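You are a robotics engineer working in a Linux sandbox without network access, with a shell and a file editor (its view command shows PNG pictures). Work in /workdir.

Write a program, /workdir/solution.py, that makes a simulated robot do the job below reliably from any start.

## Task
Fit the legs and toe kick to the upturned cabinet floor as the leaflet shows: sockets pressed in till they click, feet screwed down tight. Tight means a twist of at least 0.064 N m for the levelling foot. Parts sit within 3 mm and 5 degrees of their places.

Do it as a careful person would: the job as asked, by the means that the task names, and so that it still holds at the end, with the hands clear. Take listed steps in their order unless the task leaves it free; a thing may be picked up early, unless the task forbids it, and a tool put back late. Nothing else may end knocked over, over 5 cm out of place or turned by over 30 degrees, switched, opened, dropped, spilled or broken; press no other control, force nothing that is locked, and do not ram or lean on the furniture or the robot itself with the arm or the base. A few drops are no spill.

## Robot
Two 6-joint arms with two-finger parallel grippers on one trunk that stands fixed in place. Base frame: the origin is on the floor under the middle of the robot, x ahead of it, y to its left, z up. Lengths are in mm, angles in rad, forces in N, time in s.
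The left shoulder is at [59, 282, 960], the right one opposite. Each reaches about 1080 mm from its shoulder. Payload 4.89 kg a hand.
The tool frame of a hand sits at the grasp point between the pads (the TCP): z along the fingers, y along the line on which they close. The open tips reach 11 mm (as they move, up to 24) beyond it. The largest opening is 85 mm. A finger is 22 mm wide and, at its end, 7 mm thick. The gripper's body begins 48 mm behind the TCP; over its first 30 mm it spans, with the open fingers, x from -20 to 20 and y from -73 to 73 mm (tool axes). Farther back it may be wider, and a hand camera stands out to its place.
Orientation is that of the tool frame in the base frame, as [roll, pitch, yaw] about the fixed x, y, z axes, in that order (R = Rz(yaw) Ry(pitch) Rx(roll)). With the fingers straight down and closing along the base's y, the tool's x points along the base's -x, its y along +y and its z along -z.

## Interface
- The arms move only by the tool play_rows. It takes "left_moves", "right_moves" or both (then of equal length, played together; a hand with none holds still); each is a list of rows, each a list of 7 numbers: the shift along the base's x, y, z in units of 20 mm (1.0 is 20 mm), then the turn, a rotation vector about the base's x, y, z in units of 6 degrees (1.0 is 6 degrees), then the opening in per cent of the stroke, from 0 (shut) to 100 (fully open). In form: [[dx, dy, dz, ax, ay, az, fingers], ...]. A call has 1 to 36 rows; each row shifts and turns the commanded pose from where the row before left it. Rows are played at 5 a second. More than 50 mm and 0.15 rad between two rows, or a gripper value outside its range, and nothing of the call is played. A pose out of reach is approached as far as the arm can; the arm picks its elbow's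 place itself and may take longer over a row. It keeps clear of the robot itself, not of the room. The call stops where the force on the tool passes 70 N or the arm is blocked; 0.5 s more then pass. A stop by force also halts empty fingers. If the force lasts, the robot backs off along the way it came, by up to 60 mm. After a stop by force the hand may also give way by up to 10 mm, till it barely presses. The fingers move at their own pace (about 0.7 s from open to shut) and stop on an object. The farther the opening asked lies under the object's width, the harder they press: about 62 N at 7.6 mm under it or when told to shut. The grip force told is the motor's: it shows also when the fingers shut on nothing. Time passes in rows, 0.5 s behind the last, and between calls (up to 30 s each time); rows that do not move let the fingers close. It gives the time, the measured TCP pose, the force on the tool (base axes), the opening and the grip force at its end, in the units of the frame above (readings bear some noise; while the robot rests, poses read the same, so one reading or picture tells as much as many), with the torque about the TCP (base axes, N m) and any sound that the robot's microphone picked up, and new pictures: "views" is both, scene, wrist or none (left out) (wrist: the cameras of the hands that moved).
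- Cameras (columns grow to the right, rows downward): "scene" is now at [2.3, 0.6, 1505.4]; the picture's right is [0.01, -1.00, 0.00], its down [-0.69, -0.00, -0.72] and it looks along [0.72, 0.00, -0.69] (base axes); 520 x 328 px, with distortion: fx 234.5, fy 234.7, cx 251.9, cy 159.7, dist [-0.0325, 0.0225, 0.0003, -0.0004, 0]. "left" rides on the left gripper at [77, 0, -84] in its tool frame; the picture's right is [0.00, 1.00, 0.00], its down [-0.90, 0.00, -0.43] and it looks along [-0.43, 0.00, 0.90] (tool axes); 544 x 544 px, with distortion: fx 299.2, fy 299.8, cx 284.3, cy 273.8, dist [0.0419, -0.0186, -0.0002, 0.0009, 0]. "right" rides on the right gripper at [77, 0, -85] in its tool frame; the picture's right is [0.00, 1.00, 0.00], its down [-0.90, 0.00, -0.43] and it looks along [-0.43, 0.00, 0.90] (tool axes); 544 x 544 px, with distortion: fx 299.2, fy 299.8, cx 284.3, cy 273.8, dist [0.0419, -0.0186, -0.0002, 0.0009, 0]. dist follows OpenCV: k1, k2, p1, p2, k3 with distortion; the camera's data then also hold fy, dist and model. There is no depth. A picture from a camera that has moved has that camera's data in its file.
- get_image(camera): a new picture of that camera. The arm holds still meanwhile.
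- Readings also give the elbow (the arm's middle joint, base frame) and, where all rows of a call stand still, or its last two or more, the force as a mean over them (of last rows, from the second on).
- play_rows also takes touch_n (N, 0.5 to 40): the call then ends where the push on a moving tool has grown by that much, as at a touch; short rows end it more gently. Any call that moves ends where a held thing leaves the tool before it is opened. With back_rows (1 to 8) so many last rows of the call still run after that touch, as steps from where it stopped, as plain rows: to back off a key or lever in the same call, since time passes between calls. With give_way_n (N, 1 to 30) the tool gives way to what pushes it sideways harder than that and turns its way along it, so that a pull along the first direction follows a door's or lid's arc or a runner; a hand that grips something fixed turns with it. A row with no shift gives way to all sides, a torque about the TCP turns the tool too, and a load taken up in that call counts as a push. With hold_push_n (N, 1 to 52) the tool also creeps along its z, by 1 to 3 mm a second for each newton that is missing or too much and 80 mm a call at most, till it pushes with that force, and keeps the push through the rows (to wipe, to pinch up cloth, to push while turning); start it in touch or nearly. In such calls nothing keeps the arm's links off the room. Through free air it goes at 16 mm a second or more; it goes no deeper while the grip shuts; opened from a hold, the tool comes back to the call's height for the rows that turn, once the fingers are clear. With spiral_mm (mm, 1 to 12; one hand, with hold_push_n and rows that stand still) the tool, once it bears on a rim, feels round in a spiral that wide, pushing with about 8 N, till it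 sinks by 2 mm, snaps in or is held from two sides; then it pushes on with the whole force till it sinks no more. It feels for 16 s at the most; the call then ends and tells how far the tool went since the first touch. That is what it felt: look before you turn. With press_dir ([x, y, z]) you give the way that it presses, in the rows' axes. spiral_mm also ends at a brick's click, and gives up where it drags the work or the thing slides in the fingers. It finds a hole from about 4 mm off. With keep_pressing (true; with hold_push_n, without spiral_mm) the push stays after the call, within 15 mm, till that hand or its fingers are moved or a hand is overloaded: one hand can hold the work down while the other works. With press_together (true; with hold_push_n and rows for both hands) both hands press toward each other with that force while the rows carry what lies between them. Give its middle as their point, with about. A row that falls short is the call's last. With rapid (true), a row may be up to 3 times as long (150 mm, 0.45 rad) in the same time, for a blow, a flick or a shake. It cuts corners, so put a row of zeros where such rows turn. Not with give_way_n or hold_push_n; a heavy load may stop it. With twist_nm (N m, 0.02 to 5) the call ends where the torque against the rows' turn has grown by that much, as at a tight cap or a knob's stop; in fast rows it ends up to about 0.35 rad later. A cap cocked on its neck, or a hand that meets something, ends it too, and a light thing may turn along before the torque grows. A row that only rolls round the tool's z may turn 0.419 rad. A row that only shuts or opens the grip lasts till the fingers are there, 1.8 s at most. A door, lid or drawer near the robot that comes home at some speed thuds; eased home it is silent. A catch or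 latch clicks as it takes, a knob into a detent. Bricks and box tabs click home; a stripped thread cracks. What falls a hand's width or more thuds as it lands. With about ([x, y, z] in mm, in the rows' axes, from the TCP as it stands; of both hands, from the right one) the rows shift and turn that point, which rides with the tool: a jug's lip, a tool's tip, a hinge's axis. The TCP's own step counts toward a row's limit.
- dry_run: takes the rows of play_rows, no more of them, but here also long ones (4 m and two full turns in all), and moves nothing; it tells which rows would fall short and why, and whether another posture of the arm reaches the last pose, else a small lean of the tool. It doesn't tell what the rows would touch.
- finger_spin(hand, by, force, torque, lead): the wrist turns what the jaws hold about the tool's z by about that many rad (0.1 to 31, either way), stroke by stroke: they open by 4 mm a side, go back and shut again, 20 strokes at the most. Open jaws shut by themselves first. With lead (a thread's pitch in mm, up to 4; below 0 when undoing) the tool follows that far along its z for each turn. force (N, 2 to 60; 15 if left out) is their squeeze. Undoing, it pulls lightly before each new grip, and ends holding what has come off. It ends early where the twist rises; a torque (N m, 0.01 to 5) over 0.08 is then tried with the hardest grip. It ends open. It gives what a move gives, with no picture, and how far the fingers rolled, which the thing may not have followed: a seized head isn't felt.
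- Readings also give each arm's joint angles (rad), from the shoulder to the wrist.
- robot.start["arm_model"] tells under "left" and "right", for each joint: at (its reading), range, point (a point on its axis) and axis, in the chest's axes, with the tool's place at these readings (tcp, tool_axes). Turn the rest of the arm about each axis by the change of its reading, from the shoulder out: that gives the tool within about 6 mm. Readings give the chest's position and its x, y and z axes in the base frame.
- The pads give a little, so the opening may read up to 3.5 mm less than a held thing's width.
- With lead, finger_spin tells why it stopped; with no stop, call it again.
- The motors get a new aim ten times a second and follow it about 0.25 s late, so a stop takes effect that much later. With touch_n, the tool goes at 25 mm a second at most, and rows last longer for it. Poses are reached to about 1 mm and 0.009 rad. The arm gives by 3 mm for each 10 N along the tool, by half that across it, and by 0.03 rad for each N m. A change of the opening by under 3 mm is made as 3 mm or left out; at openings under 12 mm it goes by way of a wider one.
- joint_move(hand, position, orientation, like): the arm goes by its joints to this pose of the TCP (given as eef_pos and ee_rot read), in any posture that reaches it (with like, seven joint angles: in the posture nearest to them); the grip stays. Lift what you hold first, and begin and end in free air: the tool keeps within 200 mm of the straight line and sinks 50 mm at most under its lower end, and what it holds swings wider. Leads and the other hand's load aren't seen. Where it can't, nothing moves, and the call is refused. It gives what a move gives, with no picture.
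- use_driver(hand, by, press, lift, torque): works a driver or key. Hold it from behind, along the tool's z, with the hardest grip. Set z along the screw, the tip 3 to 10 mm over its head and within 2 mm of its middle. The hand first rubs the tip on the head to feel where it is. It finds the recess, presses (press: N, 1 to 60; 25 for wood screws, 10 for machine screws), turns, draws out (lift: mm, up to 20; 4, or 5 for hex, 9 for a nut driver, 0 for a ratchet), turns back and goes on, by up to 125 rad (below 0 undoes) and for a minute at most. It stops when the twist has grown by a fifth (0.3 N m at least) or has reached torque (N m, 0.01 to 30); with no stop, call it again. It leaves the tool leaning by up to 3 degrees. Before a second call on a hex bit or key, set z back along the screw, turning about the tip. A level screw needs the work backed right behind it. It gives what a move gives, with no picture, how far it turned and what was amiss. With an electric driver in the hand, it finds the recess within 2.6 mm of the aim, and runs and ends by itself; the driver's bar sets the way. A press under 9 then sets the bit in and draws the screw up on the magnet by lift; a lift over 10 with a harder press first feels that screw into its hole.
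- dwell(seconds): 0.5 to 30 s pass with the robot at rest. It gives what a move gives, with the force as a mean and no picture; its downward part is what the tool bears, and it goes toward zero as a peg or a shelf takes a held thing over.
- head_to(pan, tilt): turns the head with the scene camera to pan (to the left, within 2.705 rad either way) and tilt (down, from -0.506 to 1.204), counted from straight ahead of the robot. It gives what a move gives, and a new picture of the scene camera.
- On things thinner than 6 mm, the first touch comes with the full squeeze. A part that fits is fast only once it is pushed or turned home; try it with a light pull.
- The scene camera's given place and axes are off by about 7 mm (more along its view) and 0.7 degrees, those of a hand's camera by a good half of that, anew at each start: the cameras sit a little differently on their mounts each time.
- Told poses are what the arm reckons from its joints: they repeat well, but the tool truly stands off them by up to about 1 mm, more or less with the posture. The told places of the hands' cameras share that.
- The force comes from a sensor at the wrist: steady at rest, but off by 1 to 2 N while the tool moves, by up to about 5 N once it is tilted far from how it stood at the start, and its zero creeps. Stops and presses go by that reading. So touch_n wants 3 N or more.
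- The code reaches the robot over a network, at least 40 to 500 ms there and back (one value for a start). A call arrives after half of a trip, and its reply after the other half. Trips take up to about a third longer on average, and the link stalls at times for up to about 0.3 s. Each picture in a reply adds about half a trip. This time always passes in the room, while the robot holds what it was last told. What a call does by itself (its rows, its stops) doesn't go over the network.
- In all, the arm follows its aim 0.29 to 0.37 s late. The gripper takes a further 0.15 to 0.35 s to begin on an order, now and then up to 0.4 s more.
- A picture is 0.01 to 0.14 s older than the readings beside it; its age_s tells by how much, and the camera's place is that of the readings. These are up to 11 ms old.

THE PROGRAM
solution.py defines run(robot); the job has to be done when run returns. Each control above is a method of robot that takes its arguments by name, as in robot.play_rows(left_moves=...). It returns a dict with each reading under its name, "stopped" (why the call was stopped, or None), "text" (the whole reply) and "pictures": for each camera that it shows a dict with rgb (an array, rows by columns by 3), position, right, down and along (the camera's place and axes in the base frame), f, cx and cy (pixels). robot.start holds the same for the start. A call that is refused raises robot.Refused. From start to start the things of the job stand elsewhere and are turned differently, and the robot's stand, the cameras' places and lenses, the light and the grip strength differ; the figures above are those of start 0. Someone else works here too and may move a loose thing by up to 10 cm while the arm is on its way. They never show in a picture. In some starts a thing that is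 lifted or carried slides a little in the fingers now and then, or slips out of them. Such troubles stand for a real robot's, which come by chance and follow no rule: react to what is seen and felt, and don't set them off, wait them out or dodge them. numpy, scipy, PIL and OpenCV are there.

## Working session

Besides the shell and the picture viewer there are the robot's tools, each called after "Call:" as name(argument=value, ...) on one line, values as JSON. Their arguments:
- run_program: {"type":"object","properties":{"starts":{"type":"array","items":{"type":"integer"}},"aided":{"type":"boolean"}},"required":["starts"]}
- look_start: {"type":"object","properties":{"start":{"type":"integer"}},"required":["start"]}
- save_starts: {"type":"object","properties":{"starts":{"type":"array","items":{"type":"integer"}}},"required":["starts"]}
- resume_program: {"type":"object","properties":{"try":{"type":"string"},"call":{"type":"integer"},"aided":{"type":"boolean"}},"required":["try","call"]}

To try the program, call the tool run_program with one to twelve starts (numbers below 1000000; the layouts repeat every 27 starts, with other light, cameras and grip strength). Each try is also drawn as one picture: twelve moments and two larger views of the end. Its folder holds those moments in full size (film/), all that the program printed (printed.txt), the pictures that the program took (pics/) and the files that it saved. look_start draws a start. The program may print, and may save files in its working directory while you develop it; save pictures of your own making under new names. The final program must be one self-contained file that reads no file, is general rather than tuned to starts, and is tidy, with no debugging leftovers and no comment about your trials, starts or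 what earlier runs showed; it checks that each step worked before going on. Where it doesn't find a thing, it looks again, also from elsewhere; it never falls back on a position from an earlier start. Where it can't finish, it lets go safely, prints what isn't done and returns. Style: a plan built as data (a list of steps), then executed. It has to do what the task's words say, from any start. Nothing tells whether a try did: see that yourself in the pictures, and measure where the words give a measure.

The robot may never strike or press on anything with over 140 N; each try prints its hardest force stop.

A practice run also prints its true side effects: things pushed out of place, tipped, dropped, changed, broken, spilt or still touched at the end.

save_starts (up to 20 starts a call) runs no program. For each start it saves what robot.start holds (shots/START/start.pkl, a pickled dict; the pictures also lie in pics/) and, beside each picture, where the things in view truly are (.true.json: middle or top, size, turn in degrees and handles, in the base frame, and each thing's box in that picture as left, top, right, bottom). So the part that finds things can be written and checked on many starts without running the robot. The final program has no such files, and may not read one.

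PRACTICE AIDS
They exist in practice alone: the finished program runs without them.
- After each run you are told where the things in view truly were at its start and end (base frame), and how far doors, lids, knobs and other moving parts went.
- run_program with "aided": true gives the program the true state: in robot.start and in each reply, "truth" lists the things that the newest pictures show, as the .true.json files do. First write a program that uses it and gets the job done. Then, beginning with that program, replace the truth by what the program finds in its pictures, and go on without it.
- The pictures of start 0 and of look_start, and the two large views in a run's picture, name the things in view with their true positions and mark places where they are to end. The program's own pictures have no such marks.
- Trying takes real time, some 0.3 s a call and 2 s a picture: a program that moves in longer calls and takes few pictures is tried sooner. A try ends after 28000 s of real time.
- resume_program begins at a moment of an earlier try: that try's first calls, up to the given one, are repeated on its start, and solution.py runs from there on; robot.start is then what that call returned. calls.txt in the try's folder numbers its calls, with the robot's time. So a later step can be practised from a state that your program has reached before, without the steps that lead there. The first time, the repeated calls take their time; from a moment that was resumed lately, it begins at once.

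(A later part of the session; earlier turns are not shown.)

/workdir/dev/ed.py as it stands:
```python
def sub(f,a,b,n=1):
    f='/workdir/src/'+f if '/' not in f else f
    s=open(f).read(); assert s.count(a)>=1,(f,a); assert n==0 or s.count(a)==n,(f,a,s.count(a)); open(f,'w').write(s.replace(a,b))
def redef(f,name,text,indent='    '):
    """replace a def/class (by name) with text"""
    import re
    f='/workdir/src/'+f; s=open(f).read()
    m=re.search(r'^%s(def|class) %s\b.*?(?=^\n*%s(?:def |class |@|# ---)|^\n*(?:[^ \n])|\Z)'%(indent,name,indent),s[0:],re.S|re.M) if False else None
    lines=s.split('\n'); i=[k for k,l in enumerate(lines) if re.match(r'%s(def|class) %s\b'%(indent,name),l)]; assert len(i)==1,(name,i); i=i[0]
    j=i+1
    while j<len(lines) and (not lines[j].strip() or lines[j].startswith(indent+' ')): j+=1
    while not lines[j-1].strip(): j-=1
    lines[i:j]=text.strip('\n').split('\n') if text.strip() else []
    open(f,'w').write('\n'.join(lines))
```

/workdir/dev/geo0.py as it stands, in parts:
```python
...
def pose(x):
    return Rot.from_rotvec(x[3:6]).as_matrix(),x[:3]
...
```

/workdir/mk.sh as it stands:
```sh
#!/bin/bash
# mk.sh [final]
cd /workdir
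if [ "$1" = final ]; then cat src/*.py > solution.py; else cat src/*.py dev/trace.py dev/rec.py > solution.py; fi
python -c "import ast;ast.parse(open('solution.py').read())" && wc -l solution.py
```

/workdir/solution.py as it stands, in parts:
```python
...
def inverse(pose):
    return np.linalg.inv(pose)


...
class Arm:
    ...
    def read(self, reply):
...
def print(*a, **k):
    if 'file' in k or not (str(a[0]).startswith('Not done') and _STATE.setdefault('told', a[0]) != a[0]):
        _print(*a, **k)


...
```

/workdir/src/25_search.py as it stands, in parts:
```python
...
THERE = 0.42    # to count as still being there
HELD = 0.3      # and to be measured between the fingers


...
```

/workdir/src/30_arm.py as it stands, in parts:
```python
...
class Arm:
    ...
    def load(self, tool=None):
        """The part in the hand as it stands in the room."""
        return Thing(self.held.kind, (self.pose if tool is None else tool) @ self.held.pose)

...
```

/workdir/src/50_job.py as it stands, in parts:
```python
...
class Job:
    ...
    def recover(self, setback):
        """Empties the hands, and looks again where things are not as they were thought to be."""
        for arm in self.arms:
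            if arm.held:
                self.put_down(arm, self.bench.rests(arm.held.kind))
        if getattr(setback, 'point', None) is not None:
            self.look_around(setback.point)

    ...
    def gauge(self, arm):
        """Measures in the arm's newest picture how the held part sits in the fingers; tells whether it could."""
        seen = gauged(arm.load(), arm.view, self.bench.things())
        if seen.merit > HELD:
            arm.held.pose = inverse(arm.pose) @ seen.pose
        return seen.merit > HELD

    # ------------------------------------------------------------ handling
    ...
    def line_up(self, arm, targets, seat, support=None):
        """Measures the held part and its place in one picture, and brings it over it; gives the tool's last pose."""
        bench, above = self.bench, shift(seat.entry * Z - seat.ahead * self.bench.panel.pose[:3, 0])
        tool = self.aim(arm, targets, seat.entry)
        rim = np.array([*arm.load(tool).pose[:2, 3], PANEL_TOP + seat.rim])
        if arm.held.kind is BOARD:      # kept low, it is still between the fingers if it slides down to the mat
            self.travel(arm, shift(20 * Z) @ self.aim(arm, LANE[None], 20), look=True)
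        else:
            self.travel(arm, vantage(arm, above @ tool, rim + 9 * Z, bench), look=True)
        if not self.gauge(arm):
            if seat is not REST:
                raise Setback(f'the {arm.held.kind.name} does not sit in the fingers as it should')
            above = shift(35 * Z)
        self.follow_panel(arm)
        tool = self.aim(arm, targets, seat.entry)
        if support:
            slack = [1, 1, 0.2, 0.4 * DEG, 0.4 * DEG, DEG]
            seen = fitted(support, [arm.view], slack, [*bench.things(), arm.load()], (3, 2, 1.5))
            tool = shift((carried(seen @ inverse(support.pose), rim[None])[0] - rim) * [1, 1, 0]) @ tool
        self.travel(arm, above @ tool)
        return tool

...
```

```bash
cd /workdir && python - <<'E'
exec(open('/workdir/dev/ed.py').read())
sub('25_search.py','''HELD = 0.3      # and to be measured between the fingers
''','''HELD = 0.4      # and to be measured between the fingers
''')
sub('50_job.py','''        if seen.merit > HELD:
            arm.held.pose = inverse(arm.pose) @ seen.pose
        return seen.merit > HELD
''','''        measured = seen.merit > HELD - 0.05 * min(self.attempt, 2)      # in poor light a new grip will show no more
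        if measured:
            arm.held.pose = inverse(arm.pose) @ seen.pose
        return measured
''')
sub('50_job.py','''        if getattr(setback, 'point', None) is not None:
''','''        if self.bench.panel and getattr(setback, 'point', None) is not None:
''')
sub('50_job.py','''Measures the held part and its place in one picture, and brings it over it; gives the tool's last pose.''','''Lines the held part up with its place, as both show in one picture; gives the tool pose that puts it in.''')
E
grep -n "HELD" src/*.py; cat src/*.py | awk 'length>120'; ./mk.sh final; rm -rf src_v7; cp -r src src_v7
python - <<'E'
import ast,re,collections
s=open('/workdir/solution.py').read(); t=ast.parse(s)
names=[n.name for n in ast.walk(t) if isinstance(n,(ast.FunctionDef,ast.ClassDef))]+[x.id for n in t.body if isinstance(n,ast.Assign) for tt in n.targets for x in ast.walk(tt) if isinstance(x,ast.Name)]
print('used once:',[n for n in names if len(re.findall(r'\b%s\b'%n,s))<2])
print([l.strip() for l in s.split('\n') if re.search(r'\bopen\(|print\(|truth|start \d|pickle',l)])
E
grep -n "#" solution.py | grep -v "# ---" | sed 's/.*# /# /' | sort -u | head -70
```

```text
src/25_search.py:8:HELD = 0.4      # and to be measured between the fingers
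src/50_job.py:213:        measured = seen.merit > HELD - 0.05 * min(self.attempt, 2)      # in poor light a new grip will show no more
1754 solution.py
used once: []
["print(f'Gave up: {setback}.')", "print(f'Not done: {step.name}.')"]
# (kind, place): thing
# N m; the twist to which a foot is screwed down
# and one that is in its seat
# and to be measured between the fingers
# and when it last held nothing either
# angle of the last joint
# for a part that is only put down
# height of the opening that takes it
# how far a row moves an empty hand, and one that carries a part
# how far back along the fingers the hand stands before and after a grip
# how far in front of it the part waits
# how far it sinks for each radian
# how far off a part may be that lies loose
# how far the finger tips pass that point
# how far the tool points out of the arm's plane
# how far under its width they are told to close
# how much higher it starts to go in
# how much wider than a part the fingers open
# how the camera truly sits, against its told place
# how well the pictures bear it out
# in poor light a new grip will show no more
# it is home when it bears no more than this too high; a socket has to snap
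# it may only have slid in the fingers
# its newest picture
# kept low, it is still between the fingers if it slides down to the mat
# midway between the faces
# of the closing line, in degrees from y
# of the fingers about that line, in degrees from straight down
# of the part's origin when it is in
# points along the wrist and the forearm's end
# points where something lies that was not recognised
# reach left over
# the angle at which the hand comes and leaves
# the edge points of a thing in one picture err together, and count as no more than so many
# the forces that help it in, one after the other
# the most that a row may turn
# the most that a row turns the tool, and rolls it about its own axis
# the part in the hand, in the tool's frame
# the part that has this opening
# the share of its edges that a thing has to show to be recognised
# the sounds since this was last cleared
# the tips stay above this
# the tool's pose from the foot's origin at angle 0
# the torque's zero shifts as the hand turns
# the turn that screws a foot down
# the warmth of wood in its pictures
# to count as still being there
# tool poses at which a grip has failed
# turns about z that leave it alike; 0 if it is round
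# what it looks like
# what the force read when the hand last touched nothing
# what the hand has to keep clear of
# where the hand stands, from a long part's middle, to see both its ends
# where the toe kick passes the front legs, and where it can be put down
```

Call:
run_program(starts=[164,166,167,172,174,175,177,178,182,183,184,187])

```text
start 164: the program ran to its end; ended at 1140 s after 364 calls; force stops 0; side effects: none; picture: runs/024_start164/film.png
truly, at the start (base frame, mm): toe kick board middle [775.0, 381.0, 801.0], turned 180.0 degrees; cabinet leg middle [845.0, -207.0, 792.0], turned 5.0 degrees; cabinet leg middle [830.0, -340.0, 793.0], turned -90.0 degrees; cabinet leg middle [997.0, -297.0, 756.0], turned -100.0 degrees; cabinet leg middle [905.0, -381.0, 793.0], turned 52.0 degrees; toe kick clip middle [846.0, 215.0, 766.0], turned -111.0 degrees; toe kick clip middle [877.0, 282.0, 766.0], turned 80.0 degrees; leg socket middle [660.0, 205.0, 770.0], turned -90.0 degrees; levelling foot middle [640.0, -214.0, 768.0], turned -166.0 degrees; leg socket middle [616.0, 296.0, 770.0], turned 3.0 degrees; levelling foot middle [605.0, -385.0, 768.0], turned 111.0 degrees; leg socket middle [974.0, 292.0, 760.0], turned 120.0 degrees; levelling foot middle [777.0, -221.0, 768.0], turned -59.0 degrees; leg socket middle [728.0, 316.0, 770.0], turned -4.0 degrees; levelling foot middle [766.0, -369.0, 768.0], turned 5.0 degrees; cabinet floor panel middle [775.0, -20.0, 759.0], turned -90.0 degrees
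truly, at the end (base frame, mm): toe kick board middle [715.0, -20.0, 820.0], turned -90.0 degrees; cabinet leg middle [755.0, 85.0, 821.0], turned 28.0 degrees; cabinet leg middle [870.0, 84.0, 821.0], turned -93.0 degrees; cabinet leg middle [755.0, -126.0, 821.0], turned -153.0 degrees; cabinet leg middle [870.0, -125.0, 821.0], turned 27.0 degrees; toe kick clip middle [748.0, -125.0, 815.0], turned -92.0 degrees; toe kick clip middle [748.0, 85.0, 815.0], turned -91.0 degrees; leg socket middle [870.0, -125.0, 778.0], turned -90.0 degrees; levelling foot middle [870.0, 84.0, 866.0], turned -168.0 degrees; leg socket middle [870.0, 84.0, 778.0], turned -90.0 degrees; levelling foot middle [755.0, 85.0, 866.0], turned 115.0 degrees; levelling foot middle [755.0, -126.0, 866.0], turned -63.0 degrees; levelling foot middle [870.0, -125.0, 866.0], turned 3.0 degrees; cabinet face frame middle [382.0, 892.0, 834.0], turned -177.0 degrees; cabinet hinge middle [682.0, 792.0, 835.0], turned 179.0 degrees; cabinet hinge carton middle [720.0, 830.0, 832.0], turned 180.0 degrees

start 166: the program ran to its end; ended at 1260 s after 366 calls; force stops 0; side effects: none; picture: runs/024_start166/film.png
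truly, at the start (base frame, mm): toe kick board middle [775.0, 331.0, 801.0], turned -180.0 degrees; cabinet leg middle [993.0, -467.0, 756.0], turned -89.0 degrees; cabinet leg middle [830.0, -390.0, 793.0], turned -90.0 degrees; cabinet leg middle [733.0, -489.0, 793.0], turned 160.0 degrees; cabinet leg middle [799.0, -466.0, 793.0], turned 172.0 degrees; toe kick clip middle [945.0, 257.0, 766.0], turned -80.0 degrees; toe kick clip middle [861.0, 393.0, 762.0], turned -19.0 degrees; leg socket middle [660.0, 155.0, 770.0], turned -90.0 degrees; levelling foot middle [634.0, -312.0, 768.0], turned -66.0 degrees; leg socket middle [660.0, 250.0, 770.0], turned -90.0 degrees; levelling foot middle [615.0, -473.0, 768.0], turned 95.0 degrees; leg socket middle [826.0, 139.0, 769.0], turned -26.0 degrees; levelling foot middle [780.0, -313.0, 768.0], turned 176.0 degrees; leg socket middle [750.0, 250.0, 770.0], turned -90.0 degrees; levelling foot middle [775.0, -392.0, 768.0], turned -177.0 degrees; cabinet floor panel middle [775.0, -70.0, 759.0], turned -90.0 degrees
truly, at the end (base frame, mm): toe kick board middle [716.0, -70.0, 820.0], turned -90.0 degrees; cabinet leg middle [755.0, -175.0, 821.0], turned -93.0 degrees; cabinet leg middle [755.0, 35.0, 821.0], turned -91.0 degrees; cabinet leg middle [870.0, 35.0, 821.0], turned -153.0 degrees; cabinet leg middle [870.0, -175.0, 821.0], turned 147.0 degrees; toe kick clip middle [749.0, -175.0, 815.0], turned -90.0 degrees; toe kick clip middle [749.0, 35.0, 815.0], turned -90.0 degrees; leg socket middle [870.0, -175.0, 778.0], turned -90.0 degrees; levelling foot middle [870.0, 35.0, 866.0], turned -32.0 degrees; leg socket middle [755.0, -175.0, 778.0], turned -90.0 degrees; levelling foot middle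 [870.0, -175.0, 866.0], turned 95.0 degrees; leg socket middle [870.0, 35.0, 778.0], turned -90.0 degrees; levelling foot middle [755.0, -174.0, 866.0], turned 174.0 degrees; levelling foot middle [755.0, 35.0, 866.0], turned -174.0 degrees; cabinet face frame middle [382.0, 843.0, 834.0], turned -177.0 degrees; cabinet hinge middle [682.0, 742.0, 835.0], turned 179.0 degrees

start 167: the program ran to its end; ended at 1316 s after 385 calls; force stops 0; side effects: none; picture: runs/024_start167/film.png
truly, at the start (base frame, mm): toe kick board middle [825.0, 331.0, 801.0], turned 180.0 degrees; cabinet leg middle [1090.0, -432.0, 756.0], turned -94.0 degrees; cabinet leg middle [886.0, -429.0, 793.0], turned -36.0 degrees; cabinet leg middle [944.0, -263.0, 792.0], turned -10.0 degrees; cabinet leg middle [740.0, -390.0, 793.0], turned 179.0 degrees; toe kick clip middle [957.0, 148.0, 766.0], turned -136.0 degrees; toe kick clip middle [943.0, 278.0, 766.0], turned -95.0 degrees; leg socket middle [710.0, 155.0, 770.0], turned -90.0 degrees; levelling foot middle [670.0, -303.0, 768.0], turned 93.0 degrees; leg socket middle [727.0, 246.0, 770.0], turned -171.0 degrees; levelling foot middle [684.0, -459.0, 768.0], turned -143.0 degrees; leg socket middle [800.0, 155.0, 770.0], turned -90.0 degrees; levelling foot middle [820.0, -463.0, 768.0], turned 92.0 degrees; leg socket middle [815.0, 240.0, 770.0], turned 44.0 degrees; levelling foot middle [818.0, -302.0, 768.0], turned -152.0 degrees; cabinet floor panel middle [825.0, -70.0, 759.0], turned -90.0 degrees
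truly, at the end (base frame, mm): toe kick board middle [766.0, -70.0, 820.0], turned -90.0 degrees; cabinet leg middle [806.0, -175.0, 821.0], turned -33.0 degrees; cabinet leg middle [921.0, -175.0, 821.0], turned -33.0 degrees; cabinet leg middle [805.0, 35.0, 821.0], turned -33.0 degrees; cabinet leg middle [920.0, 35.0, 821.0], turned -152.0 degrees; toe kick clip middle [799.0, 35.0, 815.0], turned -90.0 degrees; toe kick clip middle [799.0, -175.0, 815.0], turned -90.0 degrees; leg socket middle [920.0, -175.0, 778.0], turned -90.0 degrees; levelling foot middle [920.0, 35.0, 866.0], turned 95.0 degrees; levelling foot middle [921.0, -174.0, 866.0], turned -140.0 degrees; leg socket middle [920.0, 35.0, 778.0], turned -90.0 degrees; levelling foot middle [806.0, -175.0, 866.0], turned 87.0 degrees; levelling foot middle [805.0, 35.0, 866.0], turned -155.0 degrees; cabinet face frame middle [432.0, 842.0, 834.0], turned -177.0 degrees; cabinet hinge middle [732.0, 742.0, 835.0], turned 179.0 degrees; cabinet hinge carton middle [770.0, 780.0, 832.0], turned 180.0 degrees

start 172: the program ran to its end; ended at 1214 s after 368 calls; force stops 0; side effects: none; picture: runs/024_start172/film.png
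truly, at the start (base frame, mm): toe kick board middle [775.0, 431.0, 801.0], turned 180.0 degrees; cabinet leg middle [770.0, -308.0, 793.0], turned -99.0 degrees; cabinet leg middle [830.0, -290.0, 793.0], turned -90.0 degrees; cabinet leg middle [1019.0, -263.0, 756.0], turned 87.0 degrees; cabinet leg middle [804.0, -378.0, 793.0], turned 25.0 degrees; toe kick clip middle [839.0, 246.0, 766.0], turned -88.0 degrees; toe kick clip middle [872.0, 332.0, 766.0], turned -33.0 degrees; leg socket middle [660.0, 255.0, 770.0], turned -90.0 degrees; levelling foot middle [696.0, -223.0, 768.0], turned -1.0 degrees; leg socket middle [660.0, 350.0, 770.0], turned -90.0 degrees; levelling foot middle [613.0, -227.0, 768.0], turned -22.0 degrees; leg socket middle [750.0, 255.0, 770.0], turned -90.0 degrees; levelling foot middle [709.0, -382.0, 768.0], turned -71.0 degrees; leg socket middle [750.0, 350.0, 770.0], turned -90.0 degrees; levelling foot middle [884.0, -381.0, 768.0], turned -147.0 degrees; cabinet floor panel middle [775.0, 30.0, 759.0], turned -90.0 degrees
truly, at the end (base frame, mm): toe kick board middle [714.0, 30.0, 820.0], turned -90.0 degrees; cabinet leg middle [869.0, 133.0, 821.0], turned -33.0 degrees; cabinet leg middle [754.0, 134.0, 821.0], turned -93.0 degrees; cabinet leg middle [753.0, -76.0, 821.0], turned 148.0 degrees; cabinet leg middle [868.0, -76.0, 821.0], turned 26.0 degrees; toe kick clip middle [747.0, 134.0, 815.0], turned -90.0 degrees; toe kick clip middle [746.0, -76.0, 815.0], turned -90.0 degrees; leg socket middle [868.0, -76.0, 778.0], turned -90.0 degrees; levelling foot middle [869.0, 133.0, 866.0], turned -3.0 degrees; levelling foot middle [753.0, -76.0, 866.0], turned -18.0 degrees; leg socket middle [869.0,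 133.0, 778.0], turned -90.0 degrees; levelling foot middle [868.0, -76.0, 866.0], turned -73.0 degrees; levelling foot middle [754.0, 134.0, 866.0], turned -143.0 degrees; cabinet face frame middle [383.0, 942.0, 834.0], turned -177.0 degrees; cabinet hinge carton middle [720.0, 880.0, 832.0], turned 180.0 degrees; cabinet hinge middle [760.0, 843.0, 835.0], turned -176.0 degrees

start 174: the program ran to its end; ended at 1259 s after 378 calls; force stops 0; side effects: none; picture: runs/024_start174/film.png
truly, at the start (base frame, mm): toe kick board middle [825.0, 331.0, 801.0], turned 180.0 degrees; cabinet leg middle [712.0, -364.0, 793.0], turned 31.0 degrees; cabinet leg middle [843.0, -413.0, 793.0], turned 13.0 degrees; cabinet leg middle [931.0, -256.0, 792.0], turned 164.0 degrees; cabinet leg middle [971.0, -444.0, 793.0], turned -103.0 degrees; toe kick clip middle [892.0, 148.0, 766.0], turned -33.0 degrees; toe kick clip middle [924.0, 231.0, 766.0], turned 144.0 degrees; leg socket middle [684.0, 144.0, 770.0], turned 164.0 degrees; levelling foot middle [679.0, -472.0, 768.0], turned 8.0 degrees; leg socket middle [667.0, 254.0, 769.0], turned 55.0 degrees; levelling foot middle [756.0, -480.0, 768.0], turned 48.0 degrees; leg socket middle [1011.0, 256.0, 760.0], turned -86.0 degrees; levelling foot middle [817.0, -268.0, 768.0], turned 49.0 degrees; leg socket middle [800.0, 250.0, 770.0], turned -90.0 degrees; levelling foot middle [659.0, -288.0, 768.0], turned 71.0 degrees; cabinet floor panel middle [825.0, -70.0, 759.0], turned -90.0 degrees
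truly, at the end (base frame, mm): toe kick board middle [764.0, -71.0, 820.0], turned -90.0 degrees; cabinet leg middle [920.0, 34.0, 821.0], turned 27.0 degrees; cabinet leg middle [920.0, -175.0, 821.0], turned 27.0 degrees; cabinet leg middle [804.0, -175.0, 821.0], turned 149.0 degrees; cabinet leg middle [805.0, 34.0, 821.0], turned -92.0 degrees; toe kick clip middle [797.0, -175.0, 815.0], turned -90.0 degrees; toe kick clip middle [797.0, 35.0, 815.0], turned -91.0 degrees; leg socket middle [920.0, -175.0, 778.0], turned 90.0 degrees; levelling foot middle [920.0, -175.0, 866.0], turned 12.0 degrees; levelling foot middle [805.0, 34.0, 866.0], turned 41.0 degrees; levelling foot middle [804.0, -175.0, 866.0], turned 46.0 degrees; leg socket middle [920.0, 34.0, 778.0], turned -90.0 degrees; levelling foot middle [920.0, 34.0, 866.0], turned 59.0 degrees; cabinet face frame middle [432.0, 842.0, 834.0], turned -177.0 degrees; cabinet hinge middle [732.0, 742.0, 835.0], turned 179.0 degrees; cabinet hinge carton middle [770.0, 780.0, 832.0], turned 180.0 degrees

start 175: the program ran to its end; ended at 1317 s after 391 calls; force stops 0; side effects: none; picture: runs/024_start175/film.png
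truly, at the start (base frame, mm): toe kick board middle [825.0, 381.0, 801.0], turned 180.0 degrees; cabinet leg middle [1079.0, -357.0, 756.0], turned -95.0 degrees; cabinet leg middle [880.0, -340.0, 793.0], turned -90.0 degrees; cabinet leg middle [915.0, -408.0, 793.0], turned 103.0 degrees; cabinet leg middle [654.0, -346.0, 793.0], turned 99.0 degrees; toe kick clip middle [764.0, 434.0, 762.0], turned -91.0 degrees; toe kick clip middle [962.0, 300.0, 766.0], turned -144.0 degrees; leg socket middle [751.0, 207.0, 769.0], turned -96.0 degrees; levelling foot middle [749.0, -438.0, 768.0], turned -178.0 degrees; leg socket middle [867.0, 194.0, 769.0], turned -102.0 degrees; levelling foot middle [713.0, -252.0, 768.0], turned 136.0 degrees; leg socket middle [710.0, 300.0, 770.0], turned -52.0 degrees; levelling foot middle [799.0, -321.0, 768.0], turned -48.0 degrees; leg socket middle [800.0, 300.0, 770.0], turned -90.0 degrees; levelling foot middle [924.0, -196.0, 768.0], turned 1.0 degrees; cabinet floor panel middle [825.0, -20.0, 759.0], turned -90.0 degrees
truly, at the end (base frame, mm): toe kick board middle [764.0, -20.0, 820.0], turned -90.0 degrees; cabinet leg middle [803.0, -125.0, 821.0], turned -34.0 degrees; cabinet leg middle [918.0, -126.0, 821.0], turned -94.0 degrees; cabinet leg middle [805.0, 85.0, 821.0], turned 147.0 degrees; cabinet leg middle [920.0, 83.0, 821.0], turned 87.0 degrees; toe kick clip middle [798.0, 85.0, 815.0], turned -90.0 degrees; toe kick clip middle [796.0, -126.0, 815.0], turned -90.0 degrees; levelling foot middle [918.0, -126.0, 866.0], turned 178.0 degrees; leg socket middle [920.0, 83.0, 778.0], turned -91.0 degrees; levelling foot middle [920.0, 83.0, 866.0], turned 133.0 degrees; leg socket middle [918.0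, -126.0, 778.0], turned -91.0 degrees; levelling foot middle [805.0, 85.0, 866.0], turned -59.0 degrees; levelling foot middle [803.0, -125.0, 866.0], turned -5.0 degrees; cabinet face frame middle [432.0, 892.0, 834.0], turned -177.0 degrees; cabinet hinge middle [732.0, 792.0, 835.0], turned 179.0 degrees; cabinet hinge carton middle [770.0, 830.0, 832.0], turned 180.0 degrees

start 177: the program ran to its end; ended at 1134 s after 367 calls; force stops 0; side effects: none; picture: runs/024_start177/film.png
truly, at the start (base frame, mm): toe kick board middle [775.0, 331.0, 801.0], turned -180.0 degrees; cabinet leg middle [679.0, -460.0, 793.0], turned 160.0 degrees; cabinet leg middle [824.0, -425.0, 793.0], turned 145.0 degrees; cabinet leg middle [1020.0, -391.0, 756.0], turned -88.0 degrees; cabinet leg middle [882.0, -489.0, 793.0], turned -172.0 degrees; toe kick clip middle [852.0, 175.0, 766.0], turned -29.0 degrees; toe kick clip middle [950.0, 249.0, 766.0], turned -28.0 degrees; leg socket middle [610.0, 159.0, 769.0], turned 59.0 degrees; levelling foot middle [655.0, -300.0, 768.0], turned -90.0 degrees; leg socket middle [650.0, 276.0, 770.0], turned -7.0 degrees; levelling foot middle [655.0, -390.0, 768.0], turned -90.0 degrees; leg socket middle [735.0, 157.0, 770.0], turned 156.0 degrees; levelling foot middle [752.0, -299.0, 768.0], turned 133.0 degrees; leg socket middle [750.0, 250.0, 770.0], turned -90.0 degrees; levelling foot middle [740.0, -390.0, 768.0], turned -90.0 degrees; cabinet floor panel middle [775.0, -70.0, 759.0], turned -90.0 degrees
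truly, at the end (base frame, mm): toe kick board middle [715.0, -70.0, 820.0], turned -90.0 degrees; cabinet leg middle [871.0, 35.0, 821.0], turned -154.0 degrees; cabinet leg middle [870.0, -175.0, 821.0], turned 146.0 degrees; cabinet leg middle [755.0, -175.0, 821.0], turned -33.0 degrees; cabinet leg middle [756.0, 35.0, 821.0], turned -153.0 degrees; toe kick clip middle [748.0, -175.0, 815.0], turned -90.0 degrees; toe kick clip middle [749.0, 35.0, 815.0], turned -90.0 degrees; leg socket middle [755.0, -175.0, 778.0], turned 90.0 degrees; levelling foot middle [870.0, -175.0, 866.0], turned -86.0 degrees; leg socket middle [871.0, 35.0, 778.0], turned -90.0 degrees; levelling foot middle [871.0, 34.0, 866.0], turned -69.0 degrees; leg socket middle [870.0, -175.0, 778.0], turned 90.0 degrees; levelling foot middle [755.0, -174.0, 866.0], turned 132.0 degrees; levelling foot middle [756.0, 35.0, 866.0], turned -95.0 degrees; cabinet face frame middle [382.0, 843.0, 834.0], turned -177.0 degrees; cabinet hinge middle [682.0, 742.0, 835.0], turned 179.0 degrees

start 178: the program ran to its end; ended at 1248 s after 404 calls; force stops 0; side effects: none; picture: runs/024_start178/film.png
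truly, at the start (base frame, mm): toe kick board middle [825.0, 381.0, 801.0], turned 180.0 degrees; cabinet leg middle [798.0, -241.0, 793.0], turned -103.0 degrees; cabinet leg middle [880.0, -340.0, 793.0], turned -90.0 degrees; cabinet leg middle [682.0, -336.0, 793.0], turned 108.0 degrees; cabinet leg middle [848.0, -424.0, 793.0], turned 134.0 degrees; toe kick clip middle [798.0, 433.0, 763.0], turned -87.0 degrees; toe kick clip middle [980.0, 293.0, 766.0], turned 91.0 degrees; leg socket middle [680.0, 177.0, 769.0], turned -72.0 degrees; levelling foot middle [728.0, -424.0, 768.0], turned -164.0 degrees; leg socket middle [710.0, 300.0, 770.0], turned -90.0 degrees; levelling foot middle [656.0, -415.0, 768.0], turned -179.0 degrees; leg socket middle [894.0, 180.0, 769.0], turned 148.0 degrees; levelling foot middle [995.0, -350.0, 768.0], turned -107.0 degrees; leg socket middle [823.0, 275.0, 770.0], turned -9.0 degrees; levelling foot middle [961.0, -431.0, 768.0], turned -168.0 degrees; cabinet floor panel middle [825.0, -20.0, 759.0], turned -90.0 degrees
truly, at the end (base frame, mm): toe kick board middle [762.0, -21.0, 820.0], turned -90.0 degrees; cabinet leg middle [919.0, -126.0, 822.0], turned -93.0 degrees; cabinet leg middle [803.0, -126.0, 821.0], turned -92.0 degrees; cabinet leg middle [919.0, 84.0, 821.0], turned 147.0 degrees; cabinet leg middle [803.0, 84.0, 821.0], turned 148.0 degrees; toe kick clip middle [796.0, -126.0, 815.0], turned -90.0 degrees; toe kick clip middle [796.0, 85.0, 815.0], turned -91.0 degrees; leg socket middle [919.0, -126.0, 778.0], turned 90.0 degrees; levelling foot middle [919.0, 84.0, 866.0], turned -131.0 degrees; levelling foot middle [919.0, -127.0, 866.0], turned -154.0 degrees; leg socket middle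 [919.0, 84.0, 778.0], turned 90.0 degrees; levelling foot middle [803.0, -126.0, 866.0], turned -110.0 degrees; levelling foot middle [803.0, 84.0, 866.0], turned -169.0 degrees; cabinet face frame middle [432.0, 892.0, 834.0], turned -177.0 degrees; cabinet hinge middle [732.0, 792.0, 835.0], turned 179.0 degrees; cabinet hinge carton middle [770.0, 830.0, 832.0], turned 180.0 degrees

start 182: the program ran to its end; ended at 1449 s after 414 calls; force stops 0; side effects: none; picture: runs/024_start182/film.png
truly, at the start (base frame, mm): toe kick board middle [775.0, 331.0, 801.0], turned 180.0 degrees; cabinet leg middle [752.0, -360.0, 793.0], turned 68.0 degrees; cabinet leg middle [830.0, -390.0, 793.0], turned -90.0 degrees; cabinet leg middle [873.0, -452.0, 793.0], turned -2.0 degrees; cabinet leg middle [875.0, -262.0, 792.0], turned 60.0 degrees; toe kick clip middle [589.0, 152.0, 763.0], turned -9.0 degrees; toe kick clip middle [919.0, 271.0, 766.0], turned -100.0 degrees; leg socket middle [735.0, 140.0, 770.0], turned 154.0 degrees; levelling foot middle [655.0, -300.0, 768.0], turned -90.0 degrees; leg socket middle [605.0, 253.0, 769.0], turned 123.0 degrees; levelling foot middle [661.0, -450.0, 768.0], turned 92.0 degrees; leg socket middle [925.0, 133.0, 769.0], turned -88.0 degrees; levelling foot middle [758.0, -296.0, 768.0], turned 179.0 degrees; leg socket middle [790.0, 238.0, 770.0], turned -40.0 degrees; levelling foot middle [747.0, -425.0, 768.0], turned -162.0 degrees; cabinet floor panel middle [775.0, -70.0, 759.0], turned -90.0 degrees
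truly, at the end (base frame, mm): toe kick board middle [716.0, -70.0, 820.0], turned -90.0 degrees; cabinet leg middle [755.0, -174.0, 821.0], turned 90.0 degrees; cabinet leg middle [870.0, -175.0, 821.0], turned -93.0 degrees; cabinet leg middle [755.0, 35.0, 821.0], turned 30.0 degrees; cabinet leg middle [870.0, 35.0, 821.0], turned 87.0 degrees; toe kick clip middle [749.0, -174.0, 815.0], turned -90.0 degrees; toe kick clip middle [749.0, 35.0, 815.0], turned -90.0 degrees; leg socket middle [870.0, -175.0, 778.0], turned 90.0 degrees; levelling foot middle [870.0, 35.0, 866.0], turned -69.0 degrees; leg socket middle [755.0, -174.0, 778.0], turned 90.0 degrees; levelling foot middle [870.0, -175.0, 866.0], turned 86.0 degrees; levelling foot middle [755.0, -174.0, 866.0], turned 179.0 degrees; leg socket middle [870.0, 35.0, 778.0], turned -90.0 degrees; levelling foot middle [755.0, 35.0, 866.0], turned -164.0 degrees; cabinet face frame middle [382.0, 842.0, 834.0], turned -177.0 degrees; cabinet hinge middle [682.0, 742.0, 835.0], turned 179.0 degrees

start 183: the program ran to its end; ended at 1153 s after 337 calls; force stops 0; side effects: none; picture: runs/024_start183/film.png
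truly, at the start (base frame, mm): toe kick board middle [775.0, 381.0, 801.0], turned 180.0 degrees; cabinet leg middle [674.0, -398.0, 793.0], turned 70.0 degrees; cabinet leg middle [830.0, -340.0, 793.0], turned -90.0 degrees; cabinet leg middle [874.0, -214.0, 792.0], turned 49.0 degrees; cabinet leg middle [915.0, -395.0, 793.0], turned 146.0 degrees; toe kick clip middle [767.0, 438.0, 762.0], turned 71.0 degrees; toe kick clip middle [935.0, 289.0, 766.0], turned 151.0 degrees; leg socket middle [869.0, 200.0, 769.0], turned -7.0 degrees; levelling foot middle [604.0, -254.0, 768.0], turned -70.0 degrees; leg socket middle [615.0, 239.0, 770.0], turned -20.0 degrees; levelling foot middle [605.0, -420.0, 768.0], turned -122.0 degrees; leg socket middle [766.0, 208.0, 770.0], turned 131.0 degrees; levelling foot middle [846.0, -417.0, 768.0], turned -1.0 degrees; leg socket middle [750.0, 300.0, 770.0], turned -90.0 degrees; levelling foot middle [745.0, -438.0, 768.0], turned 125.0 degrees; cabinet floor panel middle [775.0, -20.0, 759.0], turned -90.0 degrees
truly, at the end (base frame, mm): toe kick board middle [716.0, -20.0, 820.0], turned -90.0 degrees; cabinet leg middle [870.0, 85.0, 821.0], turned 87.0 degrees; cabinet leg middle [870.0, -125.0, 821.0], turned -93.0 degrees; cabinet leg middle [755.0, 85.0, 821.0], turned 28.0 degrees; cabinet leg middle [755.0, -125.0, 821.0], turned 148.0 degrees; toe kick clip middle [748.0, 85.0, 815.0], turned -90.0 degrees; toe kick clip middle [748.0, -126.0, 815.0], turned -90.0 degrees; leg socket middle [870.0, 85.0, 778.0], turned -90.0 degrees; levelling foot middle [870.0, 85.0, 866.0], turned -75.0 degrees; leg socket middle [870.0, -125.0, 778.0], turned -90.0 degrees; levelling foot middle [870.0, -125.0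, 866.0], turned -124.0 degrees; levelling foot middle [755.0, -125.0, 866.0], turned -3.0 degrees; levelling foot middle [755.0, 85.0, 866.0], turned 128.0 degrees; cabinet face frame middle [382.0, 892.0, 834.0], turned -177.0 degrees; cabinet hinge middle [682.0, 792.0, 835.0], turned 179.0 degrees; cabinet hinge carton middle [720.0, 830.0, 832.0], turned 180.0 degrees

start 184: the program ran to its end; ended at 1201 s after 377 calls; force stops 0; side effects: none; picture: runs/024_start184/film.png
truly, at the start (base frame, mm): toe kick board middle [775.0, 381.0, 801.0], turned 180.0 degrees; cabinet leg middle [608.0, -170.0, 792.0], turned 179.0 degrees; cabinet leg middle [797.0, -370.0, 793.0], turned -77.0 degrees; cabinet leg middle [643.0, -417.0, 793.0], turned -85.0 degrees; cabinet leg middle [824.0, -431.0, 793.0], turned -52.0 degrees; toe kick clip middle [825.0, 210.0, 766.0], turned 33.0 degrees; toe kick clip middle [896.0, 279.0, 766.0], turned 179.0 degrees; leg socket middle [589.0, 196.0, 764.0], turned -124.0 degrees; levelling foot middle [606.0, -278.0, 768.0], turned -42.0 degrees; leg socket middle [660.0, 300.0, 770.0], turned -90.0 degrees; levelling foot middle [703.0, -433.0, 768.0], turned -7.0 degrees; leg socket middle [750.0, 205.0, 770.0], turned -90.0 degrees; levelling foot middle [701.0, -222.0, 768.0], turned -36.0 degrees; leg socket middle [750.0, 300.0, 770.0], turned -90.0 degrees; levelling foot middle [724.0, -314.0, 768.0], turned 89.0 degrees; cabinet floor panel middle [775.0, -20.0, 759.0], turned -90.0 degrees
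truly, at the end (base frame, mm): toe kick board middle [712.0, -19.0, 820.0], turned -89.0 degrees; cabinet leg middle [867.0, 86.0, 821.0], turned -153.0 degrees; cabinet leg middle [868.0, -123.0, 821.0], turned -92.0 degrees; cabinet leg middle [753.0, -124.0, 821.0], turned -93.0 degrees; cabinet leg middle [752.0, 86.0, 821.0], turned -32.0 degrees; toe kick clip middle [746.0, -123.0, 815.0], turned -91.0 degrees; toe kick clip middle [745.0, 86.0, 815.0], turned -90.0 degrees; leg socket middle [868.0, -123.0, 778.0], turned 90.0 degrees; levelling foot middle [867.0, 86.0, 866.0], turned -45.0 degrees; levelling foot middle [868.0, -123.0, 866.0], turned -12.0 degrees; leg socket middle [867.0, 86.0, 778.0], turned -90.0 degrees; levelling foot middle [752.0, 86.0, 866.0], turned -29.0 degrees; levelling foot middle [753.0, -124.0, 866.0], turned 94.0 degrees; cabinet face frame middle [382.0, 892.0, 834.0], turned -177.0 degrees; cabinet hinge middle [682.0, 792.0, 835.0], turned 179.0 degrees; cabinet hinge carton middle [720.0, 830.0, 832.0], turned 180.0 degrees

start 187: the program ran to its end; ended at 1305 s after 365 calls; force stops 0; side effects: none; picture: runs/024_start187/film.png
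truly, at the start (base frame, mm): toe kick board middle [825.0, 381.0, 801.0], turned 180.0 degrees; cabinet leg middle [801.0, -427.0, 793.0], turned 136.0 degrees; cabinet leg middle [880.0, -340.0, 793.0], turned -90.0 degrees; cabinet leg middle [873.0, -395.0, 793.0], turned -127.0 degrees; cabinet leg middle [999.0, -419.0, 793.0], turned 119.0 degrees; toe kick clip middle [924.0, 190.0, 766.0], turned 156.0 degrees; toe kick clip middle [998.0, 283.0, 766.0], turned 9.0 degrees; leg socket middle [710.0, 205.0, 770.0], turned -90.0 degrees; levelling foot middle [789.0, -338.0, 768.0], turned 87.0 degrees; leg socket middle [699.0, 321.0, 770.0], turned 173.0 degrees; levelling foot middle [697.0, -331.0, 768.0], turned 64.0 degrees; leg socket middle [840.0, 195.0, 769.0], turned 81.0 degrees; levelling foot middle [731.0, -417.0, 768.0], turned 101.0 degrees; leg socket middle [800.0, 300.0, 770.0], turned -90.0 degrees; levelling foot middle [799.0, -251.0, 768.0], turned -26.0 degrees; cabinet floor panel middle [825.0, -20.0, 759.0], turned -90.0 degrees
truly, at the end (base frame, mm): toe kick board middle [765.0, -20.0, 820.0], turned -90.0 degrees; cabinet leg middle [921.0, 84.0, 821.0], turned 146.0 degrees; cabinet leg middle [806.0, 84.0, 821.0], turned -92.0 degrees; cabinet leg middle [920.0, -125.0, 821.0], turned -154.0 degrees; cabinet leg middle [805.0, -126.0, 821.0], turned 147.0 degrees; toe kick clip middle [798.0, -126.0, 815.0], turned -90.0 degrees; toe kick clip middle [799.0, 84.0, 815.0], turned -90.0 degrees; leg socket middle [920.0, -125.0, 778.0], turned -90.0 degrees; levelling foot middle [806.0, 84.0, 866.0], turned 85.0 degrees; levelling foot middle [921.0, 84.0, 866.0], turned 90.0 degrees; leg socket middle [921.0, 84.0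, 778.0], turned 90.0 degrees; levelling foot middle [920.0, -125.0, 866.0], turned 95.0 degrees; levelling foot middle [805.0, -126.0, 866.0], turned -30.0 degrees; cabinet face frame middle [432.0, 892.0, 834.0], turned -177.0 degrees; cabinet hinge middle [732.0, 792.0, 835.0], turned 179.0 degrees; cabinet hinge carton middle [770.0, 830.0, 832.0], turned 180.0 degrees
```

```bash
cd /workdir; wc -c runs/024_*/printed.txt; cmp solution.py runs/024_start164/solution.py && echo identical; ls runs/024_start182 runs/024_start182/pics | head -30; sed -n '1,6p;60,70p' runs/024_start182/calls.txt | cut -c1-250; tail -5 runs/024_start182/calls.txt | cut -c1-250
```

```text
0 runs/024_start164/printed.txt
0 runs/024_start166/printed.txt
0 runs/024_start167/printed.txt
0 runs/024_start172/printed.txt
0 runs/024_start174/printed.txt
0 runs/024_start175/printed.txt
0 runs/024_start177/printed.txt
0 runs/024_start178/printed.txt
0 runs/024_start182/printed.txt
0 runs/024_start183/printed.txt
0 runs/024_start184/printed.txt
0 runs/024_start187/printed.txt
0 total
identical
runs/024_start182:
calls.txt
film
film.png
pics
printed.txt
solution.py

runs/024_start182/pics:
000_left.json
000_left.png
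000_right.json
000_right.png
000_scene.json
000_scene.png
002_right.json
002_right.png
004_right.json
004_right.png
006_right.json
006_right.png
008_right.json
008_right.png
009_right.json
009_right.png
011_right.json
011_right.png
012_right.json
012_right.png
014_right.json
1 3.1 s play_rows
2 6.3 s play_rows
3 12.1 s play_rows
4 18.8 s play_rows
5 22.8 s play_rows
6 27.1 s play_rows
60 234.7 s play_rows
61 236.8 s play_rows
62 238.6 s play_rows
63 247.0 s play_rows
64 251.0 s play_rows
65 255.2 s play_rows
66 257.3 s play_rows
67 260.4 s play_rows
68 263.6 s play_rows
69 266.7 s play_rows
70 268.2 s play_rows
410 1434.8 s play_rows
411 1437.5 s play_rows
412 1442.0 s play_rows
413 1447.2 s play_rows
414 1449.0 s play_rows
```

View /workdir/runs/024_start182/film.png

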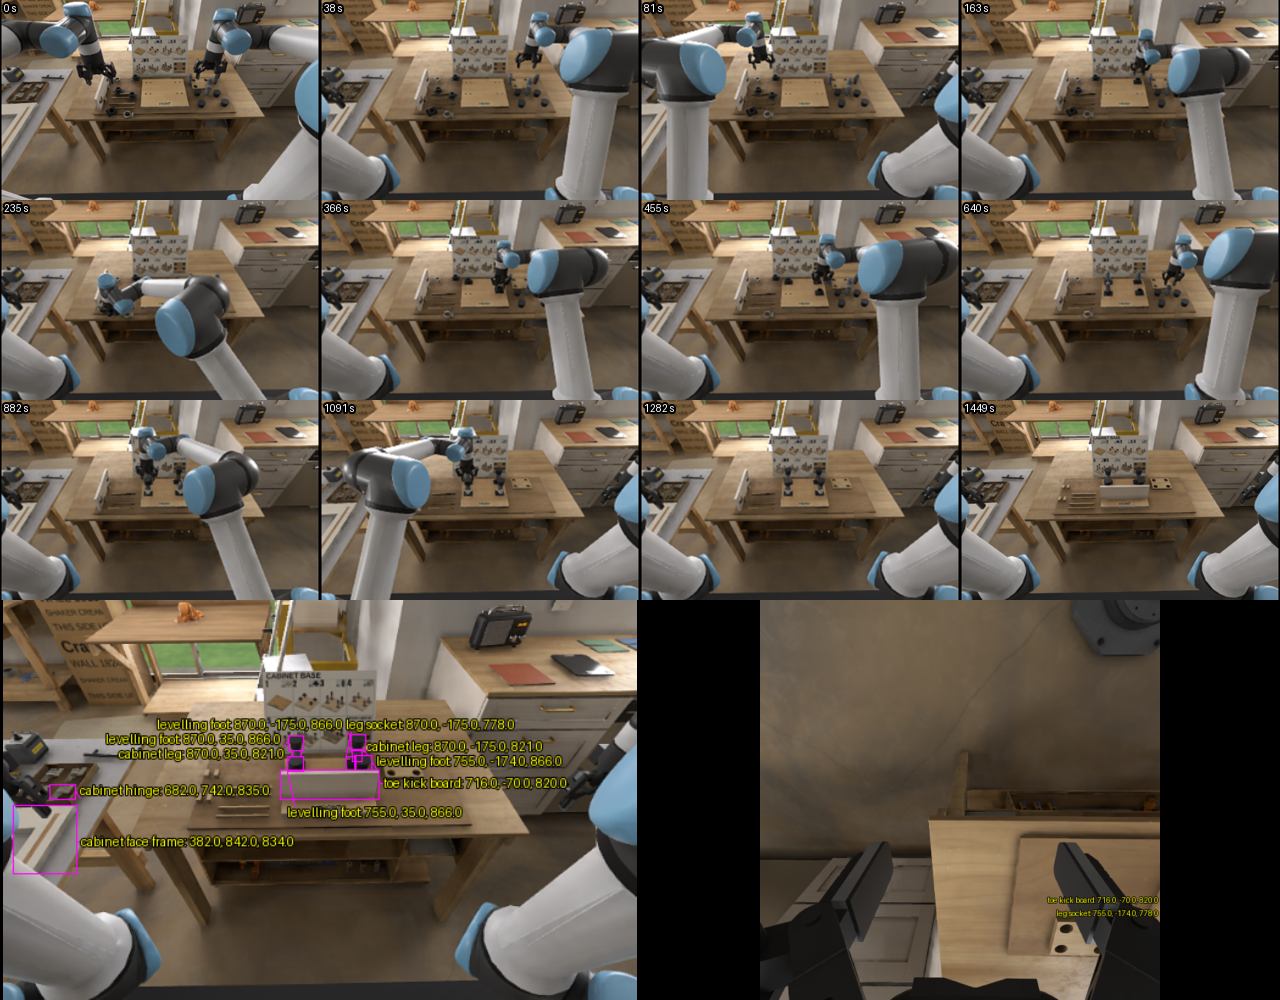

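```bash
cd /workdir && cat runs/024_start182/pics/014_right.json | head -c 700; echo; python - <<'E'
import glob,json,os,numpy as np
for d in sorted(glob.glob('/workdir/runs/024_*')):
    P=[]
    for f in sorted(glob.glob(d+'/pics/*.json')):
        b=os.path.basename(f)
        if 'scene' in b or 'true' in b: continue
        j=json.load(open(f)); P.append((int(b[:3]),b[4],np.array(j['position'])))
    P=[p for p in P if p[0]>24]
    high=[p for p in P if 1025<p[2][2]<1085]
    seq=[];out=[]
    for p in P:
        if seq and p[0]-seq[-1][0]<=2 and p[1]==seq[-1][1] and 1020<p[2][2]<1090: seq.append(p)
        else:
            if len(seq)>=4: out.append((seq[0][0],seq[-1][0],seq[0][1],np.mean([s[2] for s in seq],0).round().tolist()))
            seq=[p] if 1020<p[2][2]<1090 else []
    print(os.path.basename(d),len(P),out)
E
```

```text
{"position": [816.5, -338.8, 1044.1], "right": [-0.0014, 1.0, -0.0026], "down": [0.9041, 0.0024, 0.4273], "along": [0.4273, -0.0019, -0.9041], "f": 299.2, "cx": 284.3, "cy": 273.8, "fy": 299.8, "dist": [0.0419, -0.0186, -0.0002, 0.0009, 0], "model": "radial", "age_s": 0.106}
024_start164 70 [(26, 31, 'l', [728.0, 327.0, 1045.0])]
024_start166 72 [(26, 34, 'l', [707.0, 299.0, 1045.0])]
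024_start167 75 [(26, 34, 'l', [750.0, 297.0, 1040.0])]
024_start172 75 [(25, 32, 'l', [704.0, 399.0, 1045.0]), (253, 257, 'r', [564.0, -154.0, 1047.0])]
024_start174 71 [(25, 32, 'l', [750.0, 302.0, 1040.0])]
024_start175 74 [(25, 32, 'l', [750.0, 348.0, 1040.0]), (203, 206, 'l', [715.0, 203.0, 1050.0])]
024_start177 72 [(25, 32, 'l', [706.0, 297.0, 1045.0]), (146, 149, 'r', [803.0, -476.0, 1044.0])]
024_start178 82 [(25, 32, 'l', [749.0, 351.0, 1041.0]), (151, 154, 'r', [748.0, -218.0, 1048.0]), (191, 195, 'l', [715.0, 262.0, 1050.0])]
024_start182 85 [(26, 34, 'l', [708.0, 301.0, 1045.0]), (139, 143, 'r', [700.0, -70.0, 1047.0])]
024_start183 65 [(26, 34, 'l', [710.0, 351.0, 1045.0])]
024_start184 79 [(25, 32, 'l', [705.0, 352.0, 1045.0]), (222, 226, 'r', [628.0, -222.0, 1049.0])]
024_start187 70 [(26, 34, 'l', [752.0, 349.0, 1040.0]), (40, 44, 'l', [639.0, 203.0, 1050.0])]
```

```bash
cd /workdir && python - <<'E'
import glob,json,os,numpy as np,cv2
E=[(172,253),(175,203),(177,146),(178,151),(178,191),(182,139),(184,222),(187,40)]
rows=[]
for s,n in E:
    F=[f for f in sorted(glob.glob(f'/workdir/runs/024_start{s}/pics/*.png')) if 'scene' not in f]
    i=[k for k,f in enumerate(F) if int(os.path.basename(f)[:3])==n][0]
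    row=[]
    for f in F[i-3:i+3]:
        im=np.ascontiguousarray(cv2.resize((255*(cv2.imread(f)/255.)**0.75).astype(np.uint8),(330,330),interpolation=cv2.INTER_AREA)[::-1,::-1])
        cv2.putText(im,f'{s} {os.path.basename(f)[:5]}',(4,18),0,0.6,(0,255,255),2); row.append(im)
    rows.append(np.hstack(row))
cv2.imwrite('v1.png',np.vstack(rows[:4])); cv2.imwrite('v2.png',np.vstack(rows[4:]))
E
```

```text
(no output)
```

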